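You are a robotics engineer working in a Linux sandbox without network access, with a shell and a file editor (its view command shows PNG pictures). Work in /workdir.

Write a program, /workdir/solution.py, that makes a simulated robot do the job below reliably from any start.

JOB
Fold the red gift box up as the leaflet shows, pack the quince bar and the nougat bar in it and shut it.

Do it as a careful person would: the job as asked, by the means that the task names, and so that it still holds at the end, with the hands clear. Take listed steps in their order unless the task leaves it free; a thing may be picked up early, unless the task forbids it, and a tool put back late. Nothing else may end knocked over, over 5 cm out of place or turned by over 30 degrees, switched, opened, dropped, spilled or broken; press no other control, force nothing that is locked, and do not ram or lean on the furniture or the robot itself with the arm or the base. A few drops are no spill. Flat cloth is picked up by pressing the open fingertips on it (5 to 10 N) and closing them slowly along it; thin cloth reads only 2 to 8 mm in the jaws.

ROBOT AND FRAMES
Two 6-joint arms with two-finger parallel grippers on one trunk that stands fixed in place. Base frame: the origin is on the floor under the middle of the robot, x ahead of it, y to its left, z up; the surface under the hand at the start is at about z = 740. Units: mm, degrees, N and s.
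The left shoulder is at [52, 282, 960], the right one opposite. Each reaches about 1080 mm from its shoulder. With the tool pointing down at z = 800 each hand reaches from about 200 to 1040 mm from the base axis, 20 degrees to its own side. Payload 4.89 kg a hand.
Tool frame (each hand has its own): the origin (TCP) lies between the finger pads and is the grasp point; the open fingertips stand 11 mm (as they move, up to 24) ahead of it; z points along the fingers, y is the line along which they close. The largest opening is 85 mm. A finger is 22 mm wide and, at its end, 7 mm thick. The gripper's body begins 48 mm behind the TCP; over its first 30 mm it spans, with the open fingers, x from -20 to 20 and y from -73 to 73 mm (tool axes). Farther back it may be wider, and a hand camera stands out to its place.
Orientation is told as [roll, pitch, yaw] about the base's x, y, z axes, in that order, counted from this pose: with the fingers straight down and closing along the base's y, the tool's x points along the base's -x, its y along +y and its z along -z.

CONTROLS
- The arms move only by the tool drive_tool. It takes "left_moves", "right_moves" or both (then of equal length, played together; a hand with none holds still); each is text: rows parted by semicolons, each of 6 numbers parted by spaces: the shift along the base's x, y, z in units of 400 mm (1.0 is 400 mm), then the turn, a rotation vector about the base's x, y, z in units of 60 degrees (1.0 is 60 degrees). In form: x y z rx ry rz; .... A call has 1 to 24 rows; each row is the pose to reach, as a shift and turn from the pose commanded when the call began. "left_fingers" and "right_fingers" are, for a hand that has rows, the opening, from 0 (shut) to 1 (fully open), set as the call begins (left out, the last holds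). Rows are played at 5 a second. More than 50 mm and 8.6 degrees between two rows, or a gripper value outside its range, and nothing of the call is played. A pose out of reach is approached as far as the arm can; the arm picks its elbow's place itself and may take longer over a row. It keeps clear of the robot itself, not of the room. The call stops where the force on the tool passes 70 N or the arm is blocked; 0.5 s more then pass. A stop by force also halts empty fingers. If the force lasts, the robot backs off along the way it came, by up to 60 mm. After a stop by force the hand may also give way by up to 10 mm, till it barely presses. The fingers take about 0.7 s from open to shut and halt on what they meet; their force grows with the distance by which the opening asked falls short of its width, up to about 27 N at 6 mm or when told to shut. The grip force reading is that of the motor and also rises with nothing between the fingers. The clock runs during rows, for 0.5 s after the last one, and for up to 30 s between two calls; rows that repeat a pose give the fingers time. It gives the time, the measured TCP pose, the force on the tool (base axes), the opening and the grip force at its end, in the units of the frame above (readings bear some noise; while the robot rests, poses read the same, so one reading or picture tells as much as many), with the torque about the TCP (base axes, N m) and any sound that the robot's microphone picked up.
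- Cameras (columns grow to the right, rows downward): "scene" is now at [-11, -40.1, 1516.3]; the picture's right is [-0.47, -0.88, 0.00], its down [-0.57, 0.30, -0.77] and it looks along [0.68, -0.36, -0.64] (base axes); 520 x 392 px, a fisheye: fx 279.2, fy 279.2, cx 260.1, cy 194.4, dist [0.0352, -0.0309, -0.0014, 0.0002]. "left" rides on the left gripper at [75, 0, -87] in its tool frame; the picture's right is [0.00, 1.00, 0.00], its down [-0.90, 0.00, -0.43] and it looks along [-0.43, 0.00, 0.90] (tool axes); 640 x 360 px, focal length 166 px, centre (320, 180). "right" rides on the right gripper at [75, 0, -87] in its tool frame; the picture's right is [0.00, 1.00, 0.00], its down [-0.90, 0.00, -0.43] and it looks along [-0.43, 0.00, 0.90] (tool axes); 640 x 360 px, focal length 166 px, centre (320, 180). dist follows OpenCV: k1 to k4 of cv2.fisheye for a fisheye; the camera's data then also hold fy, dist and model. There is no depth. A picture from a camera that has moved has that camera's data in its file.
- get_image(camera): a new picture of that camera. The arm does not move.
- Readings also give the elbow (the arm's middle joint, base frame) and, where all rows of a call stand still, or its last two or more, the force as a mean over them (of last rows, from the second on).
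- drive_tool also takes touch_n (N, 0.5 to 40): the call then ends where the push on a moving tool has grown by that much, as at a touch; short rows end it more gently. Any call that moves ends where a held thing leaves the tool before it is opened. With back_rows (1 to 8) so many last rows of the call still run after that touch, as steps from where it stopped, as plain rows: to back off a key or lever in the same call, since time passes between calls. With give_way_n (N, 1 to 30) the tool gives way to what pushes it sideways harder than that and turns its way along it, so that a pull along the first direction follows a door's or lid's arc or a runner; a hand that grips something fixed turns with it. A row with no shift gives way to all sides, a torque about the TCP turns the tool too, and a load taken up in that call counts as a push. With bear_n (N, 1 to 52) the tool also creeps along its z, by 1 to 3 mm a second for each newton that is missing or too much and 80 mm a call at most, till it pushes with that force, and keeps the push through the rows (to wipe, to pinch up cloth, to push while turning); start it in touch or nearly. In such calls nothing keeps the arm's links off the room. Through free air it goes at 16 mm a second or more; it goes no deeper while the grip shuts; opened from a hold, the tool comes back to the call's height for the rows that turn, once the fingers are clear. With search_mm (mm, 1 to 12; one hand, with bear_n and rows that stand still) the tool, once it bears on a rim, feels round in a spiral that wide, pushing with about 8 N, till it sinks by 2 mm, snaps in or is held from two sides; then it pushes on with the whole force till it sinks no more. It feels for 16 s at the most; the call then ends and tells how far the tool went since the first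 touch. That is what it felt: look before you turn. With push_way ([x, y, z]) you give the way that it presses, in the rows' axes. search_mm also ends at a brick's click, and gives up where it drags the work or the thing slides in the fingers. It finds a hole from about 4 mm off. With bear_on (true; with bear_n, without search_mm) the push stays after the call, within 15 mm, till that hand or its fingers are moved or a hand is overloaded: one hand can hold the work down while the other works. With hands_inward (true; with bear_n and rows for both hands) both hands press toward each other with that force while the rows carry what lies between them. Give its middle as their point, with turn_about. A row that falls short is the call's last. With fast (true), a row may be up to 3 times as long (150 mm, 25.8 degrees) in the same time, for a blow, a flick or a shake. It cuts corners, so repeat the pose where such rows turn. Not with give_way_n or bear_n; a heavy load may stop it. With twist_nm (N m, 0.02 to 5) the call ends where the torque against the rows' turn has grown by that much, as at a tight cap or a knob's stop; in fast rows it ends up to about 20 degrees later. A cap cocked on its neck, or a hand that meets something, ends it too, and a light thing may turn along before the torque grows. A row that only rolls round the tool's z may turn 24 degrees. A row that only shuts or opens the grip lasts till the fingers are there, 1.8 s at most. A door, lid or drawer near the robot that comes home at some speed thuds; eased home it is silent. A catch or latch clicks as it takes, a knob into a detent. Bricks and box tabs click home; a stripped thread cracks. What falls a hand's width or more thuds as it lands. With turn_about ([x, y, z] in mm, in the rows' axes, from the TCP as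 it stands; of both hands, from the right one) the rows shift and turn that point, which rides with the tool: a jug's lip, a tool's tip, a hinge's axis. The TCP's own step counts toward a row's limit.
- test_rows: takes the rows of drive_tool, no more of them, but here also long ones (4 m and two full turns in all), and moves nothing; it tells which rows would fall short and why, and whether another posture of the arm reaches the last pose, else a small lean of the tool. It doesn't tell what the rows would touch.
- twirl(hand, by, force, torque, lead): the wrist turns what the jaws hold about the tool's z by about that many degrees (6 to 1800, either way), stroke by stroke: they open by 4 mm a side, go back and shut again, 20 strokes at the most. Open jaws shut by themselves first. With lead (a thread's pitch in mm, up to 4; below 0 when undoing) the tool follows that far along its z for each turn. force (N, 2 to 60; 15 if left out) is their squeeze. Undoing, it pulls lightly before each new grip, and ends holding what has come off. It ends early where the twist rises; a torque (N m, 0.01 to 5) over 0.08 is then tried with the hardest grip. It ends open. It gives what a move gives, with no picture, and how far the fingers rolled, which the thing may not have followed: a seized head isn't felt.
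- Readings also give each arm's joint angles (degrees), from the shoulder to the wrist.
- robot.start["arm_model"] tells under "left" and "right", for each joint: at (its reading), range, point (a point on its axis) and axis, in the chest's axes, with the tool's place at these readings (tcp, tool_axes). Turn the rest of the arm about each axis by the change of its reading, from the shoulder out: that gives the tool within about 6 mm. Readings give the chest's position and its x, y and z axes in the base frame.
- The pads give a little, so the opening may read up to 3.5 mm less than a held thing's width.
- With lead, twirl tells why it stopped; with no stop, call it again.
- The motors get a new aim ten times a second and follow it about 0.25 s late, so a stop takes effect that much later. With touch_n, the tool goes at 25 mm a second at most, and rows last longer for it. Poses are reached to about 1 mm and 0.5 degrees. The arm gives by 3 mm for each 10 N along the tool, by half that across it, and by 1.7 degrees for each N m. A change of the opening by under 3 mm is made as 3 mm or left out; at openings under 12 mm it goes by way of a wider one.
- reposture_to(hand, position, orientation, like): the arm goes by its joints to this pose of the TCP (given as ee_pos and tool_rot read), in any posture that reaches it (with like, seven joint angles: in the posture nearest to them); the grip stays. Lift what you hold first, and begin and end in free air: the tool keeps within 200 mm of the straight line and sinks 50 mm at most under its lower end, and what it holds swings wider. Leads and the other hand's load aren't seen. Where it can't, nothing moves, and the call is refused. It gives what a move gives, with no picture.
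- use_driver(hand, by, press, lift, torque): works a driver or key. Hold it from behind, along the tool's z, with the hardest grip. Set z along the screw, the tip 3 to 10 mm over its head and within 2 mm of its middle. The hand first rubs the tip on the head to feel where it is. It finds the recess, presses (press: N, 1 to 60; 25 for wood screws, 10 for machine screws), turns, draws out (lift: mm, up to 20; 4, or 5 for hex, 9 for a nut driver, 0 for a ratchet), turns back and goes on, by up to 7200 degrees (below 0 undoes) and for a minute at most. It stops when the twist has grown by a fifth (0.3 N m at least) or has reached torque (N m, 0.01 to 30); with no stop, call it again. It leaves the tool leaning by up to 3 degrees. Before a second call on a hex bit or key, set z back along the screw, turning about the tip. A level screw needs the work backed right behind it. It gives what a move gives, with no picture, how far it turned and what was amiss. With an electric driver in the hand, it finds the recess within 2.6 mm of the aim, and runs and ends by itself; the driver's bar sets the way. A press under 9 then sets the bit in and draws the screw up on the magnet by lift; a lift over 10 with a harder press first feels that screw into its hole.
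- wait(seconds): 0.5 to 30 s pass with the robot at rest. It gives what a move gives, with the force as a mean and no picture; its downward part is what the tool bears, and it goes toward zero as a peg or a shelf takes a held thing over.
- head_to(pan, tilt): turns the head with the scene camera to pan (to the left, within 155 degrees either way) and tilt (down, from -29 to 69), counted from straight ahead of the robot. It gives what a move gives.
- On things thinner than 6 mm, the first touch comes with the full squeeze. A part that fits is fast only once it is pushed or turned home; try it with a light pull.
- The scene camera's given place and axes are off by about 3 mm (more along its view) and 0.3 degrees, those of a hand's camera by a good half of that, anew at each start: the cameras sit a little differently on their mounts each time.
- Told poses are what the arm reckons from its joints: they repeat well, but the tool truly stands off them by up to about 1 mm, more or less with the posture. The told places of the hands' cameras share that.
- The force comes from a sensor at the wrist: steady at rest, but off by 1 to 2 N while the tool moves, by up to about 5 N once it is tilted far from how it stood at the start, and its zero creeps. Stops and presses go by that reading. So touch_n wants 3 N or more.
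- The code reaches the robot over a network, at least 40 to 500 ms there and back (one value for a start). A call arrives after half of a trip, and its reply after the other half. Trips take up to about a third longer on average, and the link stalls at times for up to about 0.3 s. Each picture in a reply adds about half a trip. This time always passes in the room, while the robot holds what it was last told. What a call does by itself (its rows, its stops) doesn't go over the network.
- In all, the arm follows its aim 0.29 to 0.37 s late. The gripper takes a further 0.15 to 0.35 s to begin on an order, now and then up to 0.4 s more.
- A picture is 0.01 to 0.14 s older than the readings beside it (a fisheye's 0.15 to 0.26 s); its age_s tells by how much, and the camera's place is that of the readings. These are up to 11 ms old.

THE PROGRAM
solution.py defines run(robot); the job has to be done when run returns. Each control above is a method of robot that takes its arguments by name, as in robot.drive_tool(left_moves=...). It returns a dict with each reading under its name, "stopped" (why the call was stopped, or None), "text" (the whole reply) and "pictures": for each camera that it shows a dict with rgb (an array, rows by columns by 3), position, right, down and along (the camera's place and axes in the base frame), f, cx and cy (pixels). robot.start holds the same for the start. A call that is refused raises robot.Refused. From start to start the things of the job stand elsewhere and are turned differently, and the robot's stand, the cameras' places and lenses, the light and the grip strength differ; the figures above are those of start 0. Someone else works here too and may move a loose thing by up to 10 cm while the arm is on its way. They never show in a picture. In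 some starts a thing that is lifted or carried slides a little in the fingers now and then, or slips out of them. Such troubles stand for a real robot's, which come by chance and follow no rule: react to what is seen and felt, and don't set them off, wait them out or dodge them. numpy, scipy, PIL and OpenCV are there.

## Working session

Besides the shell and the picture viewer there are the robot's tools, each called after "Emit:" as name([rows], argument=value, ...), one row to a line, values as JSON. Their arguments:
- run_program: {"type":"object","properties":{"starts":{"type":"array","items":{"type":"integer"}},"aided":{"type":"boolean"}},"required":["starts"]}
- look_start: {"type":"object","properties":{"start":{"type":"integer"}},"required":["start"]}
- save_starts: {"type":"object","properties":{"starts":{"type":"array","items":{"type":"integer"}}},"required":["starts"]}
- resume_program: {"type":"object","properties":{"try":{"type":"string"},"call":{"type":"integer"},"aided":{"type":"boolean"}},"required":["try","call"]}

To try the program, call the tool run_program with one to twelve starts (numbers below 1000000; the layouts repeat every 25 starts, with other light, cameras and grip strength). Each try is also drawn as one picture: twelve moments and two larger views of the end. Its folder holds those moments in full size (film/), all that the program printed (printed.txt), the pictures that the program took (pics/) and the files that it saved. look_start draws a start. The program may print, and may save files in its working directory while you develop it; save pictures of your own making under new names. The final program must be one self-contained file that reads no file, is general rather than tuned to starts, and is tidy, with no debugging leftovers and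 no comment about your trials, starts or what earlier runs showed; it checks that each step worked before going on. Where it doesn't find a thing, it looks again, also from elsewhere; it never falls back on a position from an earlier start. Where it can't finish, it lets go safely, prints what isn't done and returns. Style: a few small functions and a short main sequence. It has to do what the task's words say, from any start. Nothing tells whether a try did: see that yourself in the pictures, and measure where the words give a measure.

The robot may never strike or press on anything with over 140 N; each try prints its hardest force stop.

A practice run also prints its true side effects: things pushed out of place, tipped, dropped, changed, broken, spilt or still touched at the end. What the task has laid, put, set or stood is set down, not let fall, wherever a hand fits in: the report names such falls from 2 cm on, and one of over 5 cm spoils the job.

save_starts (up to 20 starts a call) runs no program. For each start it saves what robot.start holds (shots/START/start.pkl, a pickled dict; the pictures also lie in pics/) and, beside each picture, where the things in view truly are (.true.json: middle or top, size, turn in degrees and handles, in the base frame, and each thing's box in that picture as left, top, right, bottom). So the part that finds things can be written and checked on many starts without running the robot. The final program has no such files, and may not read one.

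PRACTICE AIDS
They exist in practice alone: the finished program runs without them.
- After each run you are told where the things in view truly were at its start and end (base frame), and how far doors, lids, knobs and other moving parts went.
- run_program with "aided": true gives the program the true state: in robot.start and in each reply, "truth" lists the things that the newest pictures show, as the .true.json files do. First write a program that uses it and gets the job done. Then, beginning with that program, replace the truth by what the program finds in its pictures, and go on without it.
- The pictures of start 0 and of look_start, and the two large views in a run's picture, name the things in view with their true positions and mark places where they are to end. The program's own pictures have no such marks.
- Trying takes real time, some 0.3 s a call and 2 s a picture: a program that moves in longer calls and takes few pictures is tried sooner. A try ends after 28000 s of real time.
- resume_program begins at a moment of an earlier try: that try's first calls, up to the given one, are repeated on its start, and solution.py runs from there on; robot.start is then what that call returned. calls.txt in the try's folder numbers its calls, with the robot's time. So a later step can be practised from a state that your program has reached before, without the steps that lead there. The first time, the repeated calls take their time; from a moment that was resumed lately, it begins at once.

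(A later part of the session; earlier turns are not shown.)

View /workdir/v/all_scene.png

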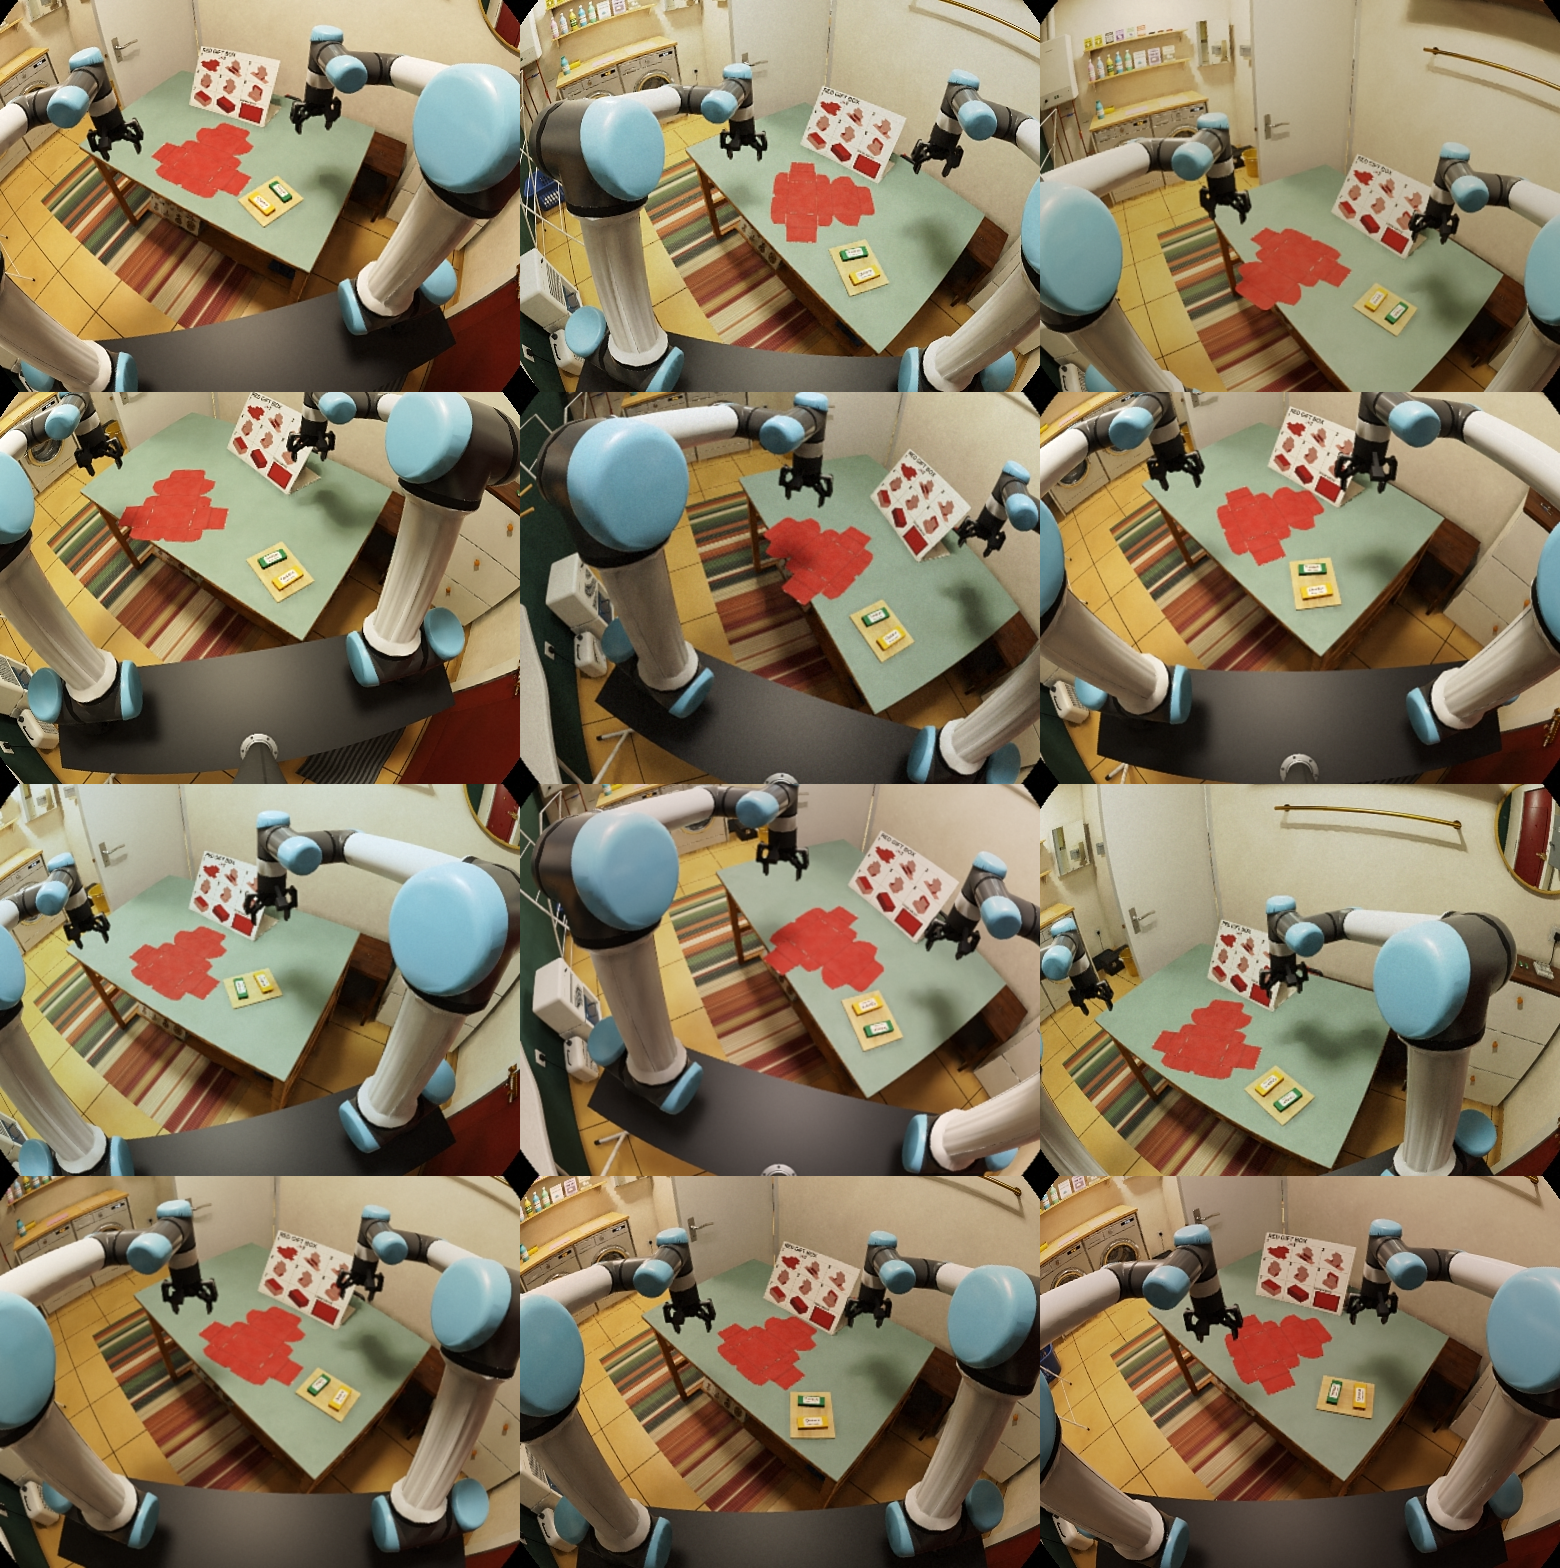

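```bash
cd /workdir; cat > lib0.py <<'E'
import numpy as np, cv2, pickle
from scipy.spatial.transform import Rotation as Rot
R0=np.diag([-1.,1,-1])
def rpy(r,p,y): return Rot.from_euler('xyz',[r,p,y],degrees=True).as_matrix()@R0
def rv(axis,deg): 
    a=np.array(axis,float); return Rot.from_rotvec(a/np.linalg.norm(a)*np.radians(deg)).as_matrix()
class Bot:
    def __init__(s,robot):
        s.r=robot; s.last=robot.start; s.cmd={}
        for h in('left','right'): s.sync(h)
    def pose(s,h): return np.array(s.last[h+'_ee_pos'],float), rpy(*s.last[h+'_tool_rot'])
    def sync(s,h): s.cmd[h]=s.pose(h)
    def go(s,left=None,right=None,step=40,turn=8,lf=None,rf=None,hold=0,verbose=False,**kw):
        paths={h:(p if isinstance(p,list) else [p]) for h,p in(('left',left),('right',right)) if p is not None}
        n=len(next(iter(paths.values())))
        cur={h:s.cmd[h] for h in paths}; rows={h:[] for h in paths}
        for i in range(n):
            k=1
            for h in paths:
                p,R=paths[h][i]
                k=max(k,int(np.ceil(np.linalg.norm(p-cur[h][0])/step-1e-6)),int(np.ceil(np.degrees(Rot.from_matrix(R@cur[h][1].T).magnitude())/turn-1e-6)))
            for h in paths:
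                p,R=paths[h][i]; p=np.array(p,float); w=Rot.from_matrix(R@cur[h][1].T).as_rotvec()
                for j in range(1,k+1):
                    rows[h].append((cur[h][0]+(p-cur[h][0])*j/k,Rot.from_rotvec(w*j/k).as_matrix()@cur[h][1]))
                cur[h]=(p,R)
        for h in rows: rows[h]+= [rows[h][-1]]*hold
        N=len(next(iter(rows.values())))
        for a in range(0,N,24):
            args=dict(kw)
            for h in rows:
                p0,Q0=s.cmd[h]
                args[h+'_moves']=';'.join(' '.join('%.5f'%v for v in (*((p-p0)/400),*(np.degrees(Rot.from_matrix(R@Q0.T).as_rotvec())/60))) for p,R in rows[h][a:a+24])
            if lf is not None and a==0: args['left_fingers']=lf/85
            if rf is not None and a==0: args['right_fingers']=rf/85
            s.last=s.r.drive_tool(**args)
            if verbose: print(s.last['text'])
            if s.last['stopped']:
                print('STOP',s.last['stopped'])
                for h in rows: s.sync(h)
                return s.last
            for h in rows: s.cmd[h]=rows[h][a:a+24][-1]
        return s.last
    def pic(s,c):
        return s.r.get_image(camera=c)['pictures'][c]
E
cat > e1.py <<'E'
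def run(robot):
    b=Bot(robot)
    T={t['name']:t for t in robot.start['truth']} if isinstance(robot.start['truth'],list) else robot.start['truth']
    print(robot.start['truth'])
    c=np.array([973,-290,873.]); yaw=33
    Z=rv([0,0,1],yaw)
    pics=[]
    r=b.go(right=(c+Z@[-250,0,130],rpy(0,-40,yaw)),verbose=True)
    print(r.keys(), r['pictures'].keys())
    pics.append(b.pic('right'))
    for dy in(-130,0,130):
      for dz,dx in((110,-55),(25,-95)):
        b.go(right=(c+Z@[dx-20,dy,dz-30],rpy(0,-40,yaw)))
        pics.append(b.pic('right'))
    b.go(right=(c+Z@[-250,0,180],rpy(0,0,0)))
    c=np.array([691,93,741.]); 
    for dx,dy,yaw in((0,0,0),(0,-100,0),(100,-50,0),(-100,-50,0)):
        b.go(left=(c+[dx,dy,130],rpy(0,25,yaw)))
        pics.append(b.pic('left'))
    pickle.dump(pics,open('pics1.pkl','wb'))
E
cat lib0.py e1.py > solution.py
```

```text
(no output)
```

Emit:
look_start(start=3)

```text
time: 0.0
left_ee_pos: [568.1, 250.5, 1041.8]
left_tool_rot: [0.0, 0.0, 0.0]
left_ft_force: [0.0, 0.0, 0.0]
left_moment: [0.0, 0.0, 0.0]
left_gripper_width: 85.2
left_finger_force: 0.2
left_joint angles: [3.9, 5.3, 0.0, 99.3, 104.6, 90.0, 4.0]
left_elbow: [99.1, 409.9, 1382.8]
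right_ee_pos: [666.8, -283.4, 1037.6]
right_tool_rot: [0.0, -0.1, 0.0]
right_ft_force: [0.0, 0.0, 0.0]
right_moment: [0.0, 0.0, 0.0]
right_gripper_width: 85.2
right_finger_force: 0.1
right_joint angles: [0.2, 17.1, 0.0, 85.7, 102.9, 90.0, 0.2]
right_elbow: [184.9, -411.9, 1366.2]
chest position: [0.1, 0.1, 960.0]
chest axes: [[1.0, 0.0002, 0.0], [-0.0002, 1.0, 0.0], [0.0, 0.0, 1.0]]
head pan, tilt: [-11.4, 45.2]
pictures: runs/003_start3/pics/000_scene.png, runs/003_start3/pics/000_right.png, runs/003_start3/pics/000_left.png
```

Emit:
run_program(starts=[3], aided=true)

```text
start 3: the program ran to its end; ended at 23 s after 23 calls; force stops 3, the hardest at 104 N; side effects: none; picture: runs/004_start3/film.png
truly, at the start (base frame, mm): red gift box middle [691.0, 93.0, 741.0], turned -160.0 degrees; quince bar middle [472.0, -175.0, 757.0], turned 49.0 degrees; red gift box inside top [693.0, 90.0, 742.0], turned -160.0 degrees; nougat bar middle [412.0, -116.0, 756.0], turned 42.0 degrees; red gift box right front ear middle [556.0, 133.0, 741.0], turned to -0.0 degrees (shut 90.0, open 0.0); red gift box front wall middle [662.0, 174.0, 741.0], turned to 0.0 degrees (shut 90.0, open 0.0); red gift box right lid wing middle [653.0, -105.0, 741.0], turned to 0.0 degrees (shut 90.0, open 0.0); red gift box tuck flap middle [780.0, -143.0, 741.0], turned to -0.0 degrees (shut 90.0, open 0.0); red gift box right outer wall middle [578.0, 51.0, 741.0], turned to -0.0 degrees (shut 90.0, open 0.0); red gift box left front ear middle [768.0, 212.0, 741.0], turned to -0.0 degrees (shut 90.0, open 0.0); red gift box right wall top middle [548.0, 40.0, 741.0], turned to 0.0 degrees (shut 90.0, open 0.0); gift box leaflet middle [973.0, -290.0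, 873.0], turned -147.0 degrees; red gift box lid middle [751.0, -67.0, 741.0], turned to 0.0 degrees (shut 90.0, open 0.0); red gift box right inner wall middle [518.0, 29.0, 741.0], turned to 0.0 degrees (shut 90.0, open 0.0); sweets board middle [442.0, -146.0, 744.0], turned 46.0 degrees; red gift box right back ear middle [615.0, -25.0, 741.0], turned to 0.0 degrees (shut 90.0, open 0.0)
truly, at the end (base frame, mm): red gift box middle [630.0, 163.0, 741.0], turned -154.0 degrees; quince bar middle [472.0, -175.0, 757.0], turned 49.0 degrees; red gift box inside top [632.0, 160.0, 742.0], turned -154.0 degrees; nougat bar middle [412.0, -116.0, 756.0], turned 42.0 degrees; red gift box right back ear middle [565.0, 38.0, 741.0], turned to 0.0 degrees (shut 90.0, open 0.0); red gift box right lid wing middle [610.0, -38.0, 741.0], turned to 0.0 degrees (shut 90.0, open 0.0); red gift box right outer wall middle [521.0, 111.0, 741.0], turned to -0.0 degrees (shut 90.0, open 0.0); red gift box right wall top middle [492.0, 97.0, 741.0], turned to 0.0 degrees (shut 90.0, open 0.0); red gift box back wall middle [667.0, 86.0, 741.0], turned to -0.0 degrees (shut 90.0, open 0.0); red gift box right inner wall middle [463.0, 83.0, 741.0], turned to 0.0 degrees (shut 90.0, open 0.0); red gift box lid middle [704.0, 9.0, 741.0], turned to 0.0 degrees (shut 90.0, open 0.0); red gift box right front ear middle [491.0, 190.0, 741.0], turned to -0.0 degrees (shut 90.0, open 0.0); red gift box tuck flap middle [740.0, -64.0, 741.0], turned to -0.0 degrees (shut 90.0, open 0.0); red gift box front wall middle [593.0, 240.0, 741.0], turned to -0.0 degrees (shut 90.0, open 0.0); sweets board middle [442.0, -146.0, 744.0], turned 46.0 degrees; red gift box left back ear middle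 [768.0, 137.0, 741.0], turned to 0.0 degrees (shut 90.0, open 0.0)
truly, parts that move: red gift box right front ear turns from 90 (shut) to 0 (open) degrees: -0 at the start, -0 to -0 on the way, -0 at the end; red gift box front wall turns from 90 (shut) to 0 (open) degrees: 0 at the start, 0 to 0 on the way, -0 at the end; red gift box right lid wing turns from 90 (shut) to 0 (open) degrees: 0 at the start, 0 to 0 on the way, 0 at the end; red gift box tuck flap turns from 90 (shut) to 0 (open) degrees: -0 at the start, -0 to -0 on the way, -0 at the end; red gift box right outer wall turns from 90 (shut) to 0 (open) degrees: -0 at the start, -0 to -0 on the way, -0 at the end; red gift box left front ear turns from 90 (shut) to 0 (open) degrees: -0 at the start, -0 to -0 on the way, 0 at the end; red gift box right wall top turns from 90 (shut) to 0 (open) degrees: 0 at the start, 0 to 0 on the way, 0 at the end; red gift box lid turns from 90 (shut) to 0 (open) degrees: 0 at the start, 0 to 0 on the way, 0 at the end
 'red gift box lid', 'centre': [751.0, -67.0, 741.0], 'moves': 'turns', 'axis': [-0.94, -0.35, 0.0], 'pivot': [732.0, -15.0, 741.0], 'now': 0.0, 'shut_open': [90.0, 0.0]}, {'name': 'red gift box right inner wall', 'centre': [518.0, 29.0, 741.0], 'handles': [[497.0, 21.0, 741.0]], 'moves': 'turns', 'axis': [-0.35, 0.94, 0.0], 'pivot': [546.0, 39.0, 741.0], 'now': 0.0, 'shut_open': [90.0, 0.0]}, {'name': 'sweets board', 'centre': [442.0, -146.0, 744.0], 'size': [140.0, 180.0, 8.0], 'yaw': 46.0, 'tilt': 0, 'foot_top_z': [740.0, 748.0]}, {'name': 'red gift box right back ear', 'centre': [615.0, -25.0, 741.0], 'handles': [[595.0, -28.0, 741.0]], 'moves': 'turns', 'axis': [-0.35, 0.94, 0.0], 'pivot': [639.0, -18.0, 741.0], 'now': 0.0, 'shut_open': [90.0,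 0.0]}]
time: 3.0
left_ee_pos: [568.0, 250.4, 1041.8]
left_tool_rot: [0.0, 0.0, 0.0]
left_ft_force: [0.8, -0.4, 0.9]
left_moment: [0.07, 0.11, 0.0]
left_gripper_width: 85.2
left_finger_force: 0.1
left_joint angles: [3.9, 5.3, 0.0, 99.3, 104.6, 90.0, 4.0]
left_elbow: [99.1, 409.9, 1382.8]
right_ee_pos: [763.4, -425.9, 1003.2]
right_tool_rot: [0.2, -39.9, 32.9]
right_ft_force: [2.4, 4.0, 0.0]
right_moment: [-0.38, 0.22, -0.05]
right_gripper_width: 85.2
right_finger_force: 0.0
right_joint angles: [-22.3, 20.0, 0.0, 103.0, 148.3, 58.1, -47.9]
right_elbow: [197.1, -469.2, 1359.0]
right joints allow a turn about the tool's z of: [220.0, -120.0]
chest position: [0.1, 0.1, 960.0]
chest axes: [[1.0, 0.0, 0.0], [0.0, 1.0, 0.0], [0.0, 0.0, 1.0]]
head pan, tilt: [-11.4, 45.2]
dict_keys(['stopped', 'text', 'time', 'left_ee_pos', 'left_tool_rot', 'left_ft_force', 'left_moment', 'left_gripper_width', 'left_finger_force', 'left_joint angles', 'left_elbow', 'right_ee_pos', 'right_tool_rot', 'right_ft_force', 'right_moment', 'right_gripper_width', 'right_finger_force', 'right_joint angles', 'right_elbow', "right joints allow a turn about the tool's z of", 'chest position', 'chest axes', 'head pan, tilt', 'truth', 'pictures']) dict_keys([])
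STOP stopped in row 3 (right hand): the force on the tool passed its limit at 100 N (the readings are from after the stop); the commanded pose is now the measured one
STOP stopped in row 3 (right hand): the force on the tool passed its limit at 94 N (the readings are from after the stop); the commanded pose is now the measured one
STOP stopped in row 3 (right hand): the force on the tool passed its limit at 104 N (the readings are from after the stop); the commanded pose is now the measured one
```

```bash
cd /workdir; ls -R runs/004_start3; cat runs/004_start3/calls.txt | cut -c1-250
```

```text
runs/004_start3:
calls.txt
film
film.png
pics
pics1.pkl
printed.txt
solution.py

runs/004_start3/film:
00_0s.png
01_0s.png
02_5s.png
03_5s.png
04_11s.png
05_11s.png
06_17s.png
07_17s.png
08_22s.png
09_22s.png
10_23s.png
11_23s.png

runs/004_start3/pics:
000_left.json
000_left.png
000_right.json
000_right.png
000_scene.json
000_scene.png
002_right.json
002_right.png
005_right.json
005_right.png
007_right.json
007_right.png
009_right.json
009_right.png
011_right.json
011_right.png
014_right.json
014_right.png
016_right.json
016_right.png
020_left.json
020_left.png
022_left.json
022_left.png
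024_left.json
024_left.png
027_left.json
027_left.png
1 3.0 s drive_tool
2 3.1 s get_image
3 5.1 s drive_tool
4 5.4 s get_image
5 6.5 s drive_tool
6 6.7 s get_image
7 8.2 s drive_tool
8 8.4 s get_image
9 9.5 s drive_tool
10 9.6 s get_image
11 11.3 s drive_tool
12 11.4 s get_image
13 12.6 s drive_tool
14 12.7 s get_image
15 14.9 s drive_tool
16 17.2 s drive_tool
17 17.3 s get_image
18 18.7 s drive_tool
19 18.9 s get_image
20 20.3 s drive_tool
21 20.4 s get_image
22 22.4 s drive_tool
23 22.6 s get_image
```

View /workdir/runs/004_start3/film.png

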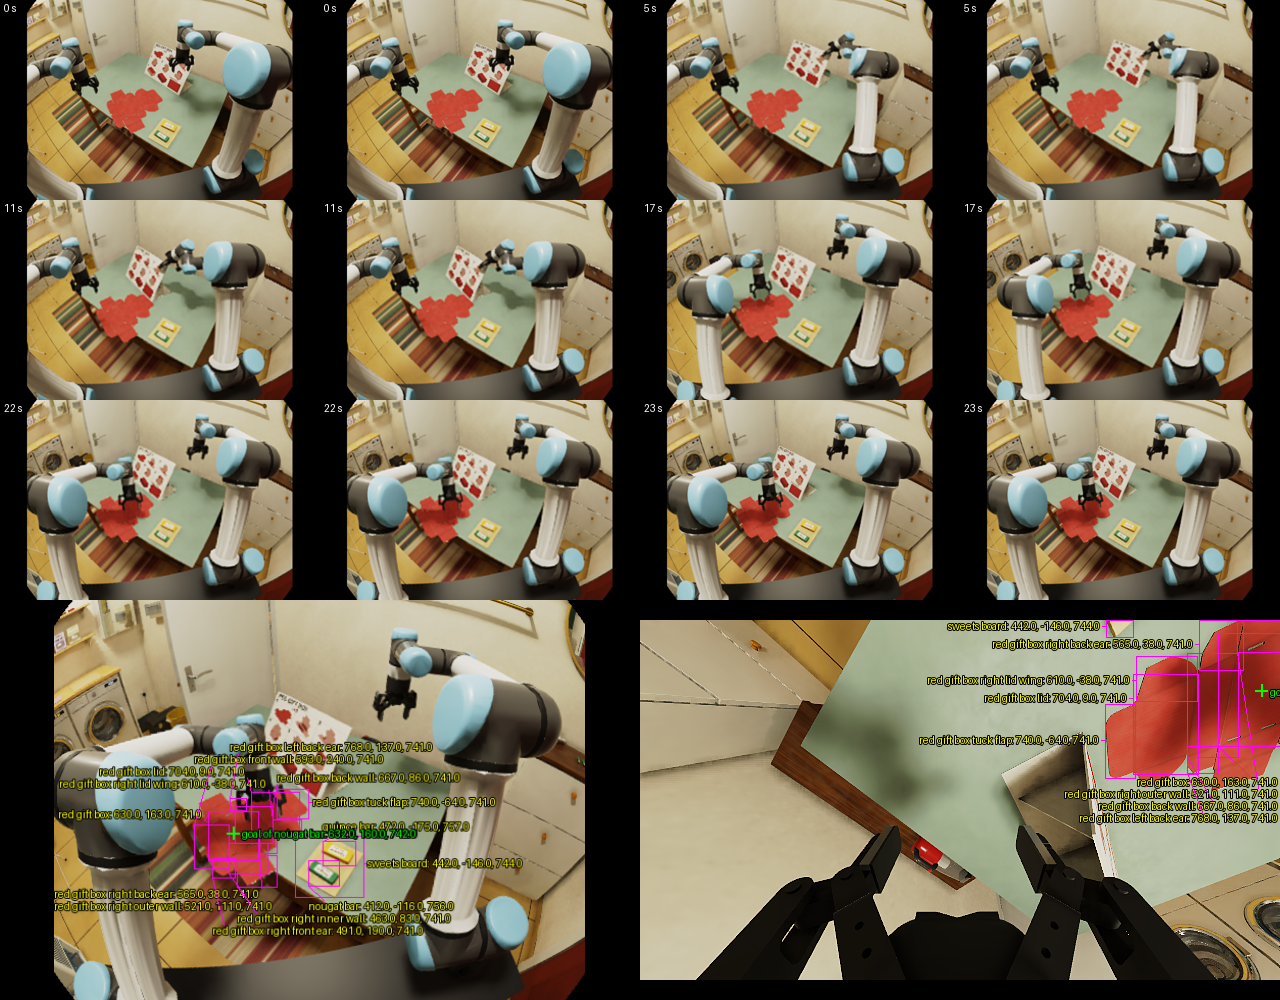

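```bash
cd /workdir; cat > e1.py <<'E'
def run(robot):
    b=Bot(robot)
    c=np.array([973,-290,873.]); yaw=-57
    Z=rv([0,0,1],yaw)
    pics=[]
    b.go(right=(np.array([450,-450,1100.]),rpy(0,0,0)))
    r=b.go(left=(c+Z@[-250,0,80],rpy(0,-40,yaw)),verbose=True)
    pics.append(b.pic('left'))
    for dy in(-130,0,130):
      for dz,dx in((110,-55),(25,-95)):
        b.go(left=(c+Z@[dx-30,dy,dz-30],rpy(0,-40,yaw)))
        pics.append(b.pic('left'))
    b.go(left=(c+Z@[-250,0,80],rpy(0,0,0)))
    r=b.r.get_image(camera='scene')
    T={t['name']:t for t in r['truth']}
    print(T['red gift box'])
    c=np.array(T['red gift box']['centre']); yaw=T['red gift box']['yaw']; Z=rv([0,0,1],yaw)
    for dx,dy,h in((0,70,170),(0,0,60),(130,0,60),(-130,0,60),(0,170,60),(0,-80,60),(100,80,40),(100,-80,40)):
        b.go(left=(c+Z@[dx,dy,h]+[30,0,0],rpy(0,25,0)))
        pics.append(b.pic('left'))
    pickle.dump((pics,T),open('pics1.pkl','wb'))
E
cat lib0.py e1.py > solution.py
```

```text
(no output)
```

Emit:
run_program(starts=[3], aided=true)

```text
start 3: the program ran to its end; ended at 35 s after 33 calls; force stops 1, the hardest at 86 N; side effects: none; picture: runs/005_start3/film.png
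truly, at the start (base frame, mm): red gift box middle [691.0, 93.0, 741.0], turned -160.0 degrees; quince bar middle [472.0, -175.0, 757.0], turned 49.0 degrees; red gift box inside top [693.0, 90.0, 742.0], turned -160.0 degrees; nougat bar middle [412.0, -116.0, 756.0], turned 42.0 degrees; red gift box right front ear middle [556.0, 133.0, 741.0], turned to -0.0 degrees (shut 90.0, open 0.0); red gift box front wall middle [662.0, 174.0, 741.0], turned to 0.0 degrees (shut 90.0, open 0.0); red gift box right lid wing middle [653.0, -105.0, 741.0], turned to 0.0 degrees (shut 90.0, open 0.0); red gift box tuck flap middle [780.0, -143.0, 741.0], turned to -0.0 degrees (shut 90.0, open 0.0); red gift box right outer wall middle [578.0, 51.0, 741.0], turned to -0.0 degrees (shut 90.0, open 0.0); red gift box left front ear middle [768.0, 212.0, 741.0], turned to -0.0 degrees (shut 90.0, open 0.0); red gift box right wall top middle [548.0, 40.0, 741.0], turned to 0.0 degrees (shut 90.0, open 0.0); gift box leaflet middle [973.0, -290.0, 873.0], turned -147.0 degrees; red gift box lid middle [751.0, -67.0, 741.0], turned to 0.0 degrees (shut 90.0, open 0.0); red gift box right inner wall middle [518.0, 29.0, 741.0], turned to 0.0 degrees (shut 90.0, open 0.0); sweets board middle [442.0, -146.0, 744.0], turned 46.0 degrees; red gift box right back ear middle [615.0, -25.0, 741.0], turned to 0.0 degrees (shut 90.0, open 0.0)
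truly, at the end (base frame, mm): red gift box middle [651.0, 88.0, 741.0], turned -159.0 degrees; quince bar middle [472.0, -175.0, 757.0], turned 49.0 degrees; red gift box inside top [653.0, 84.0, 742.0], turned -159.0 degrees; nougat bar middle [412.0, -116.0, 756.0], turned 42.0 degrees; red gift box front wall middle [621.0, 168.0, 741.0], turned to 0.1 degrees (shut 90.0, open 0.0); red gift box left front ear middle [727.0, 207.0, 741.0], turned to 0.2 degrees (shut 90.0, open 0.0); red gift box right front ear middle [516.0, 127.0, 741.0], turned to 0.1 degrees (shut 90.0, open 0.0); red gift box left outer wall middle [764.0, 131.0, 741.0], turned to 0.0 degrees (shut 90.0, open 0.0); red gift box left wall top middle [795.0, 143.0, 741.0], turned to 0.0 degrees (shut 90.0, open 0.0); red gift box left inner wall middle [824.0, 154.0, 741.0], turned to 0.0 degrees (shut 90.0, open 0.0); red gift box right outer wall middle [538.0, 45.0, 741.0], turned to -0.0 degrees (shut 90.0, open 0.0); red gift box right wall top middle [508.0, 34.0, 741.0], turned to 0.6 degrees (shut 90.0, open 0.0); red gift box back wall middle [682.0, 8.0, 741.0], turned to -0.0 degrees (shut 90.0, open 0.0); red gift box left back ear middle [787.0, 49.0, 741.0], turned to 0.1 degrees (shut 90.0, open 0.0); red gift box right inner wall middle [478.0, 23.0, 741.0], turned to 0.1 degrees (shut 90.0, open 0.0); red gift box right back ear middle [575.0, -31.0, 741.0], turned to 1.0 degrees (shut 90.0, open 0.0)
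truly, parts that move: red gift box right front ear turns from 90 (shut) to 0 (open) degrees: -0 at the start, -0 to 0.1 on the way, 0.1 at the end; red gift box front wall turns from 90 (shut) to 0 (open) degrees: 0 at the start, 0 to 0.1 on the way, 0.1 at the end; red gift box right lid wing turns from 90 (shut) to 0 (open) degrees: 0 at the start, 0 to 0 on the way, 0 at the end; red gift box tuck flap turns from 90 (shut) to 0 (open) degrees: -0 at the start, -0 to -0 on the way, 0 at the end; red gift box right outer wall turns from 90 (shut) to 0 (open) degrees: -0 at the start, -0 to -0 on the way, -0 at the end; red gift box left front ear turns from 90 (shut) to 0 (open) degrees: -0 at the start, -0 to 0.2 on the way, 0.2 at the end; red gift box right wall top turns from 90 (shut) to 0 (open) degrees: 0 at the start, 0 to 0.6 on the way, 0.6 at the end; red gift box lid turns from 90 (shut) to 0 (open) degrees: 0 at the start, 0 to 0 on the way, -0 at the end
time: 5.2
left_ee_pos: [836.7, -80.4, 953.3]
left_tool_rot: [0.2, -39.7, -57.2]
left_ft_force: [-0.9, -0.7, 0.9]
left_moment: [0.12, 0.02, 0.13]
left_gripper_width: 85.2
left_finger_force: 0.1
left_joint angles: [18.3, 50.2, 0.0, 61.8, 144.9, 66.5, -31.8]
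left_elbow: [367.9, 311.2, 1232.0]
right_ee_pos: [450.1, -450.1, 1099.8]
right_tool_rot: [0.0, -0.1, 0.0]
right_ft_force: [0.0, -0.2, 0.3]
right_moment: [0.03, 0.02, 0.01]
right_gripper_width: 85.2
right_finger_force: 0.2
right_joint angles: [-24.4, -17.0, 0.0, 110.6, 93.7, 90.0, -24.4]
right_elbow: [-50.1, -361.9, 1366.1]
left joints allow a turn about the tool's z of: [140.0, -200.0]
chest position: [0.1, 0.1, 960.0]
chest axes: [[1.0, -0.0001, 0.0], [0.0001, 1.0, 0.0], [0.0, 0.0, 1.0]]
head pan, tilt: [-11.4, 45.2]
{'name': 'red gift box', 'centre': [691.0, 93.0, 741.0], 'size': [181.0, 112.0, 2.0], 'yaw': -160.0, 'tilt': 0, 'foot_top_z': [740.0, 742.0]}
STOP stopped in row 4 (left hand): the force on the tool passed its limit at 86 N (the readings are from after the stop); the commanded pose is now the measured one
```

```bash
cd /workdir; cat runs/005_start3/calls.txt | tr '\n' '|'; python3 -c "
import pickle,cv2,numpy as np
P,T=pickle.load(open('runs/005_start3/pics1.pkl','rb'))
ims=[p['rgb'][...,::-1] for p in P]; ims.append(ims[0]*0)
cv2.imwrite('v/a.png',np.vstack([np.hstack(ims[i:i+2]) for i in range(0,8,2)]))
cv2.imwrite('v/b.png',np.vstack([np.hstack(ims[i:i+2]) for i in range(7,15,2)]))
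"
```

```text
1 2.3 s drive_tool|2 5.2 s drive_tool|3 5.4 s get_image|4 7.3 s drive_tool|5 7.5 s get_image|6 8.8 s drive_tool|7 9.0 s get_image|8 10.9 s drive_tool|9 11.1 s get_image|10 12.5 s drive_tool|11 12.6 s get_image|12 14.0 s drive_tool|13 14.2 s get_image|14 15.6 s drive_tool|15 15.7 s get_image|16 18.3 s drive_tool|17 18.4 s get_image|18 20.0 s drive_tool|19 20.1 s get_image|20 21.8 s drive_tool|21 21.9 s get_image|22 23.3 s drive_tool|23 23.4 s get_image|24 26.1 s drive_tool|25 26.2 s get_image|26 27.6 s drive_tool|27 27.8 s get_image|28 30.1 s drive_tool|29 30.2 s get_image|30 32.0 s drive_tool|31 32.1 s get_image|32 34.6 s drive_tool|33 34.7 s get_image|
```

View /workdir/v/a.png

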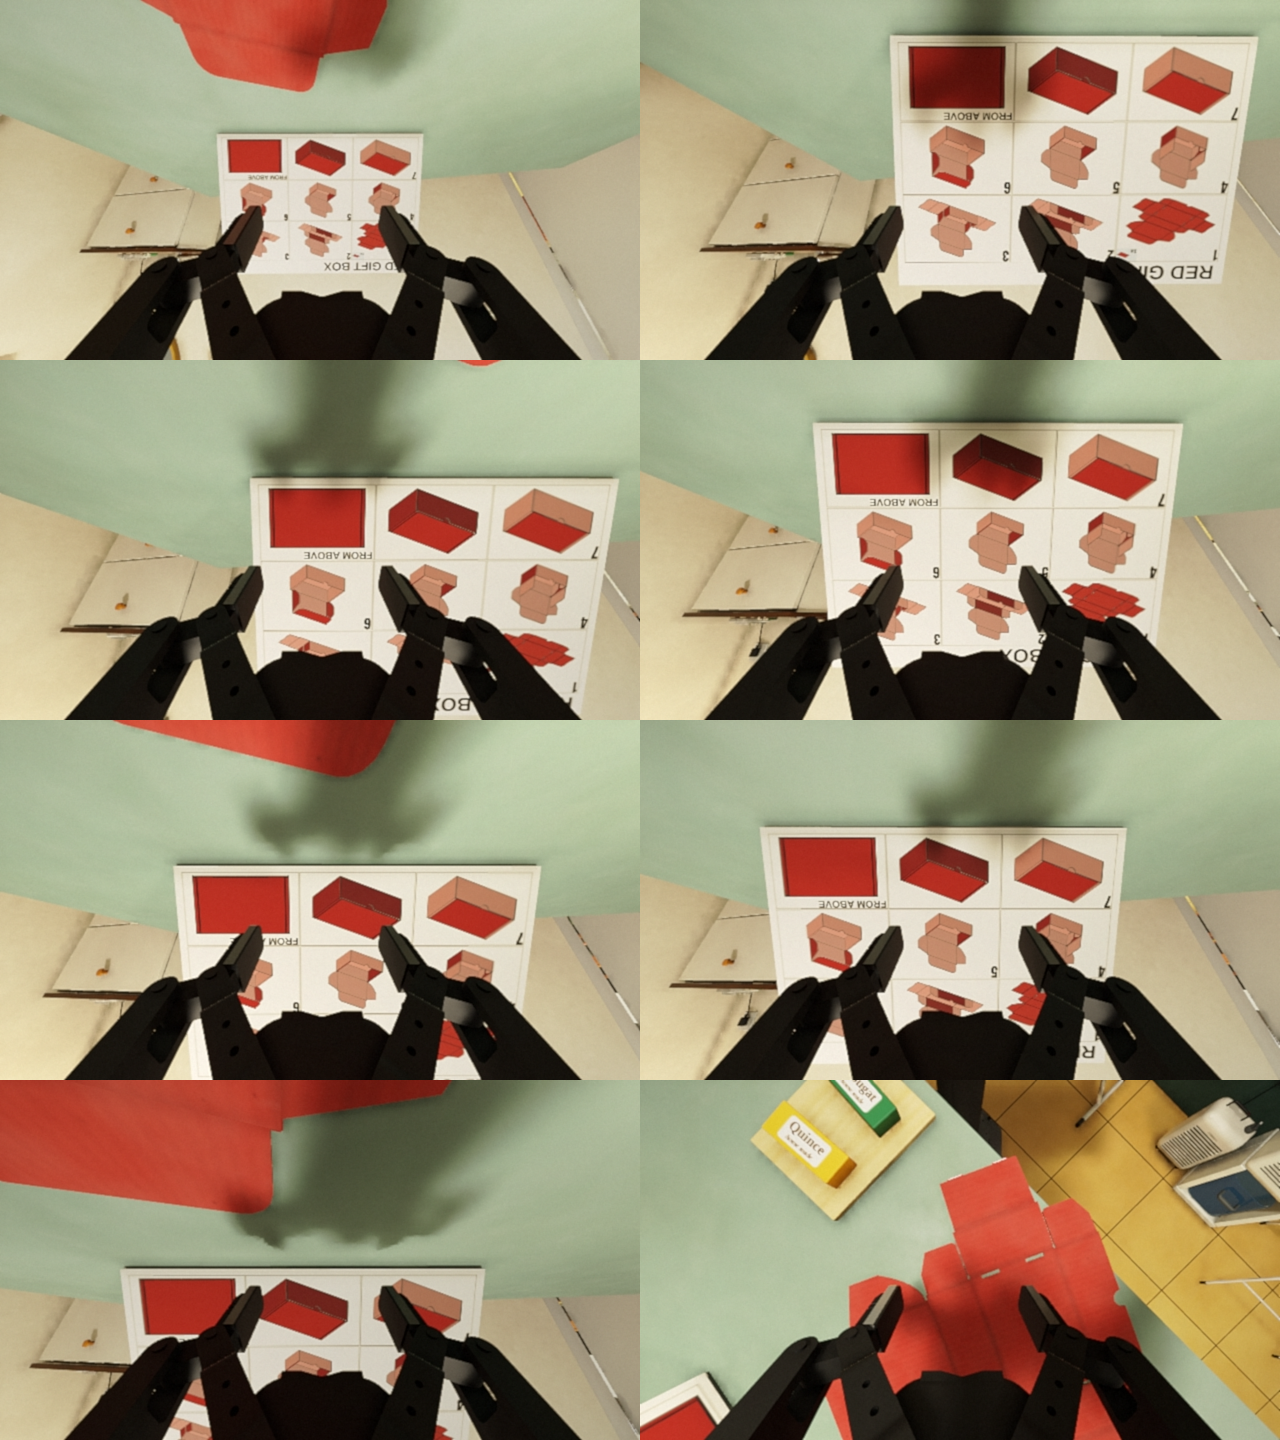

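View /workdir/v/b.png

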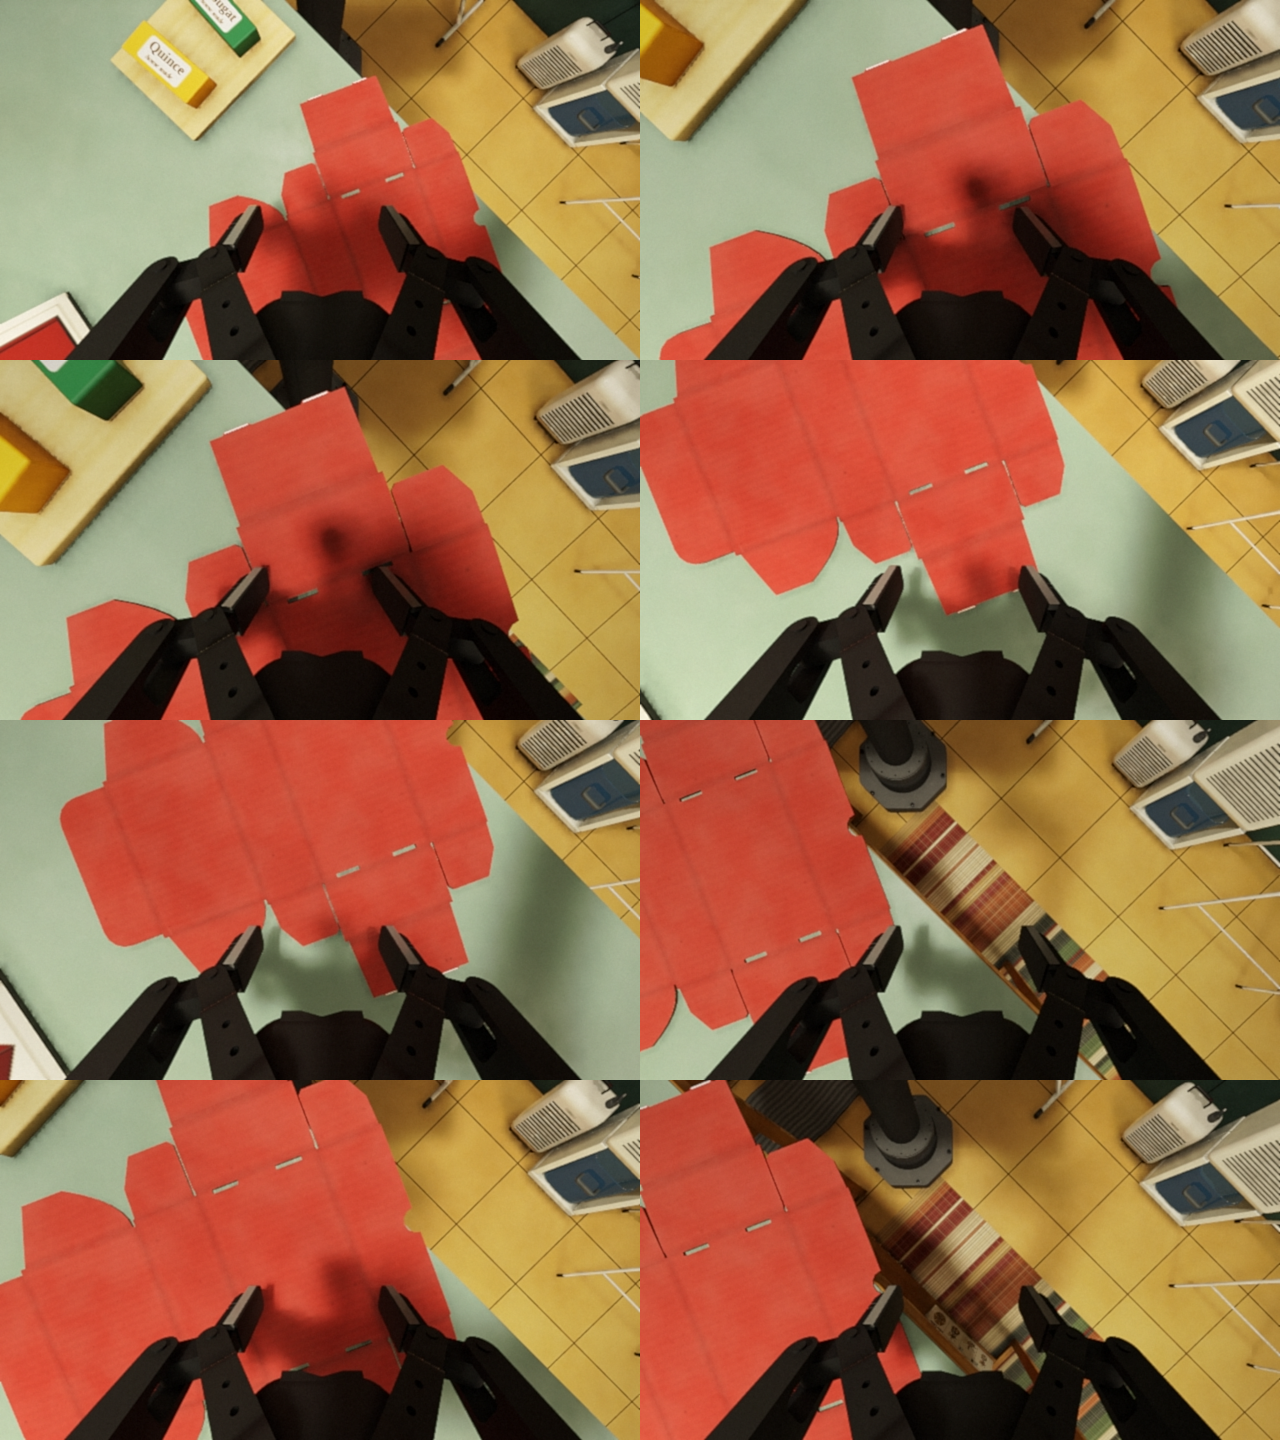

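```bash
cd /workdir; python3 -c "
import pickle,cv2,numpy as np
from lib0 import *
P,T=pickle.load(open('runs/005_start3/pics1.pkl','rb'))
c=np.array([973,-290,873.]); yaw=-57;Z=rv([0,0,1],yaw)
want=[c+Z@[-250,0,80]]+[c+Z@[dx-30,dy,dz-30] for dy in(-130,0,130) for dz,dx in((110,-55),(25,-95))]
c=np.array([691,93,741.]);Z=rv([0,0,1],-160)
want+=[c+Z@[dx,dy,h]+[30,0,0] for dx,dy,h in((0,70,170),(0,0,60),(130,0,60),(-130,0,60),(0,170,60),(0,-80,60),(100,80,40),(100,-80,40))]
for p,w in zip(P,want):
    C=np.array([p['right'],p['down'],p['along']]).T
    Ct=np.array([[0,1,0],[-.9028,0,-.4301],[-.4301,0,.9028]]).T
    R=C@Ct.T
    print(np.round(np.array(p['position'])-R@[75,0,-87]),np.round(w),np.round(Rot.from_matrix(R@R0).as_euler('xyz',degrees=True)))
im=P[1]['rgb'][::-1,::-1,::-1]
cv2.imwrite('v/a.png',cv2.resize(im[60:340,10:400],None,fx=4,fy=4,interpolation=cv2.INTER_CUBIC))
"
```

```text
[837. -80. 954.] [837. -80. 953.] [  0. -40. -57.]
[ 817. -290.  954.] [ 818. -290.  953.] [  0. -40. -57.]
[ 796. -257.  869.] [ 796. -256.  868.] [  0. -40. -57.]
[ 883. -230.  926.] [ 927. -219.  953.] [  0. -40. -57.]
[ 862. -196.  841.] [ 905. -185.  868.] [  0. -40. -57.]
[ 923. -178.  882.] [1036. -148.  953.] [  0. -40. -57.]
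[ 902. -144.  797.] [1014. -114.  868.] [  0. -40. -57.]
[633.  -3. 841.] [745.  27. 911.] [ 0. 25.  0.]
[614.  53. 755.] [721.  93. 801.] [-1. 23. -0.]
[566.  43. 755.] [599.  49. 801.] [-0. 22. -0.]
[823. 131. 798.] [843. 137. 801.] [ 0. 25.  0.]
[801.  64. 797.] [779. -67. 801.] [-0. 25. -0.]
[714. 299. 797.] [694. 168. 801.] [-0. 25. -0.]
[675. 113. 778.] [654. -16. 781.] [-0. 25. -0.]
[621. 264. 777.] [600. 134. 781.] [-0. 25. -0.]
```

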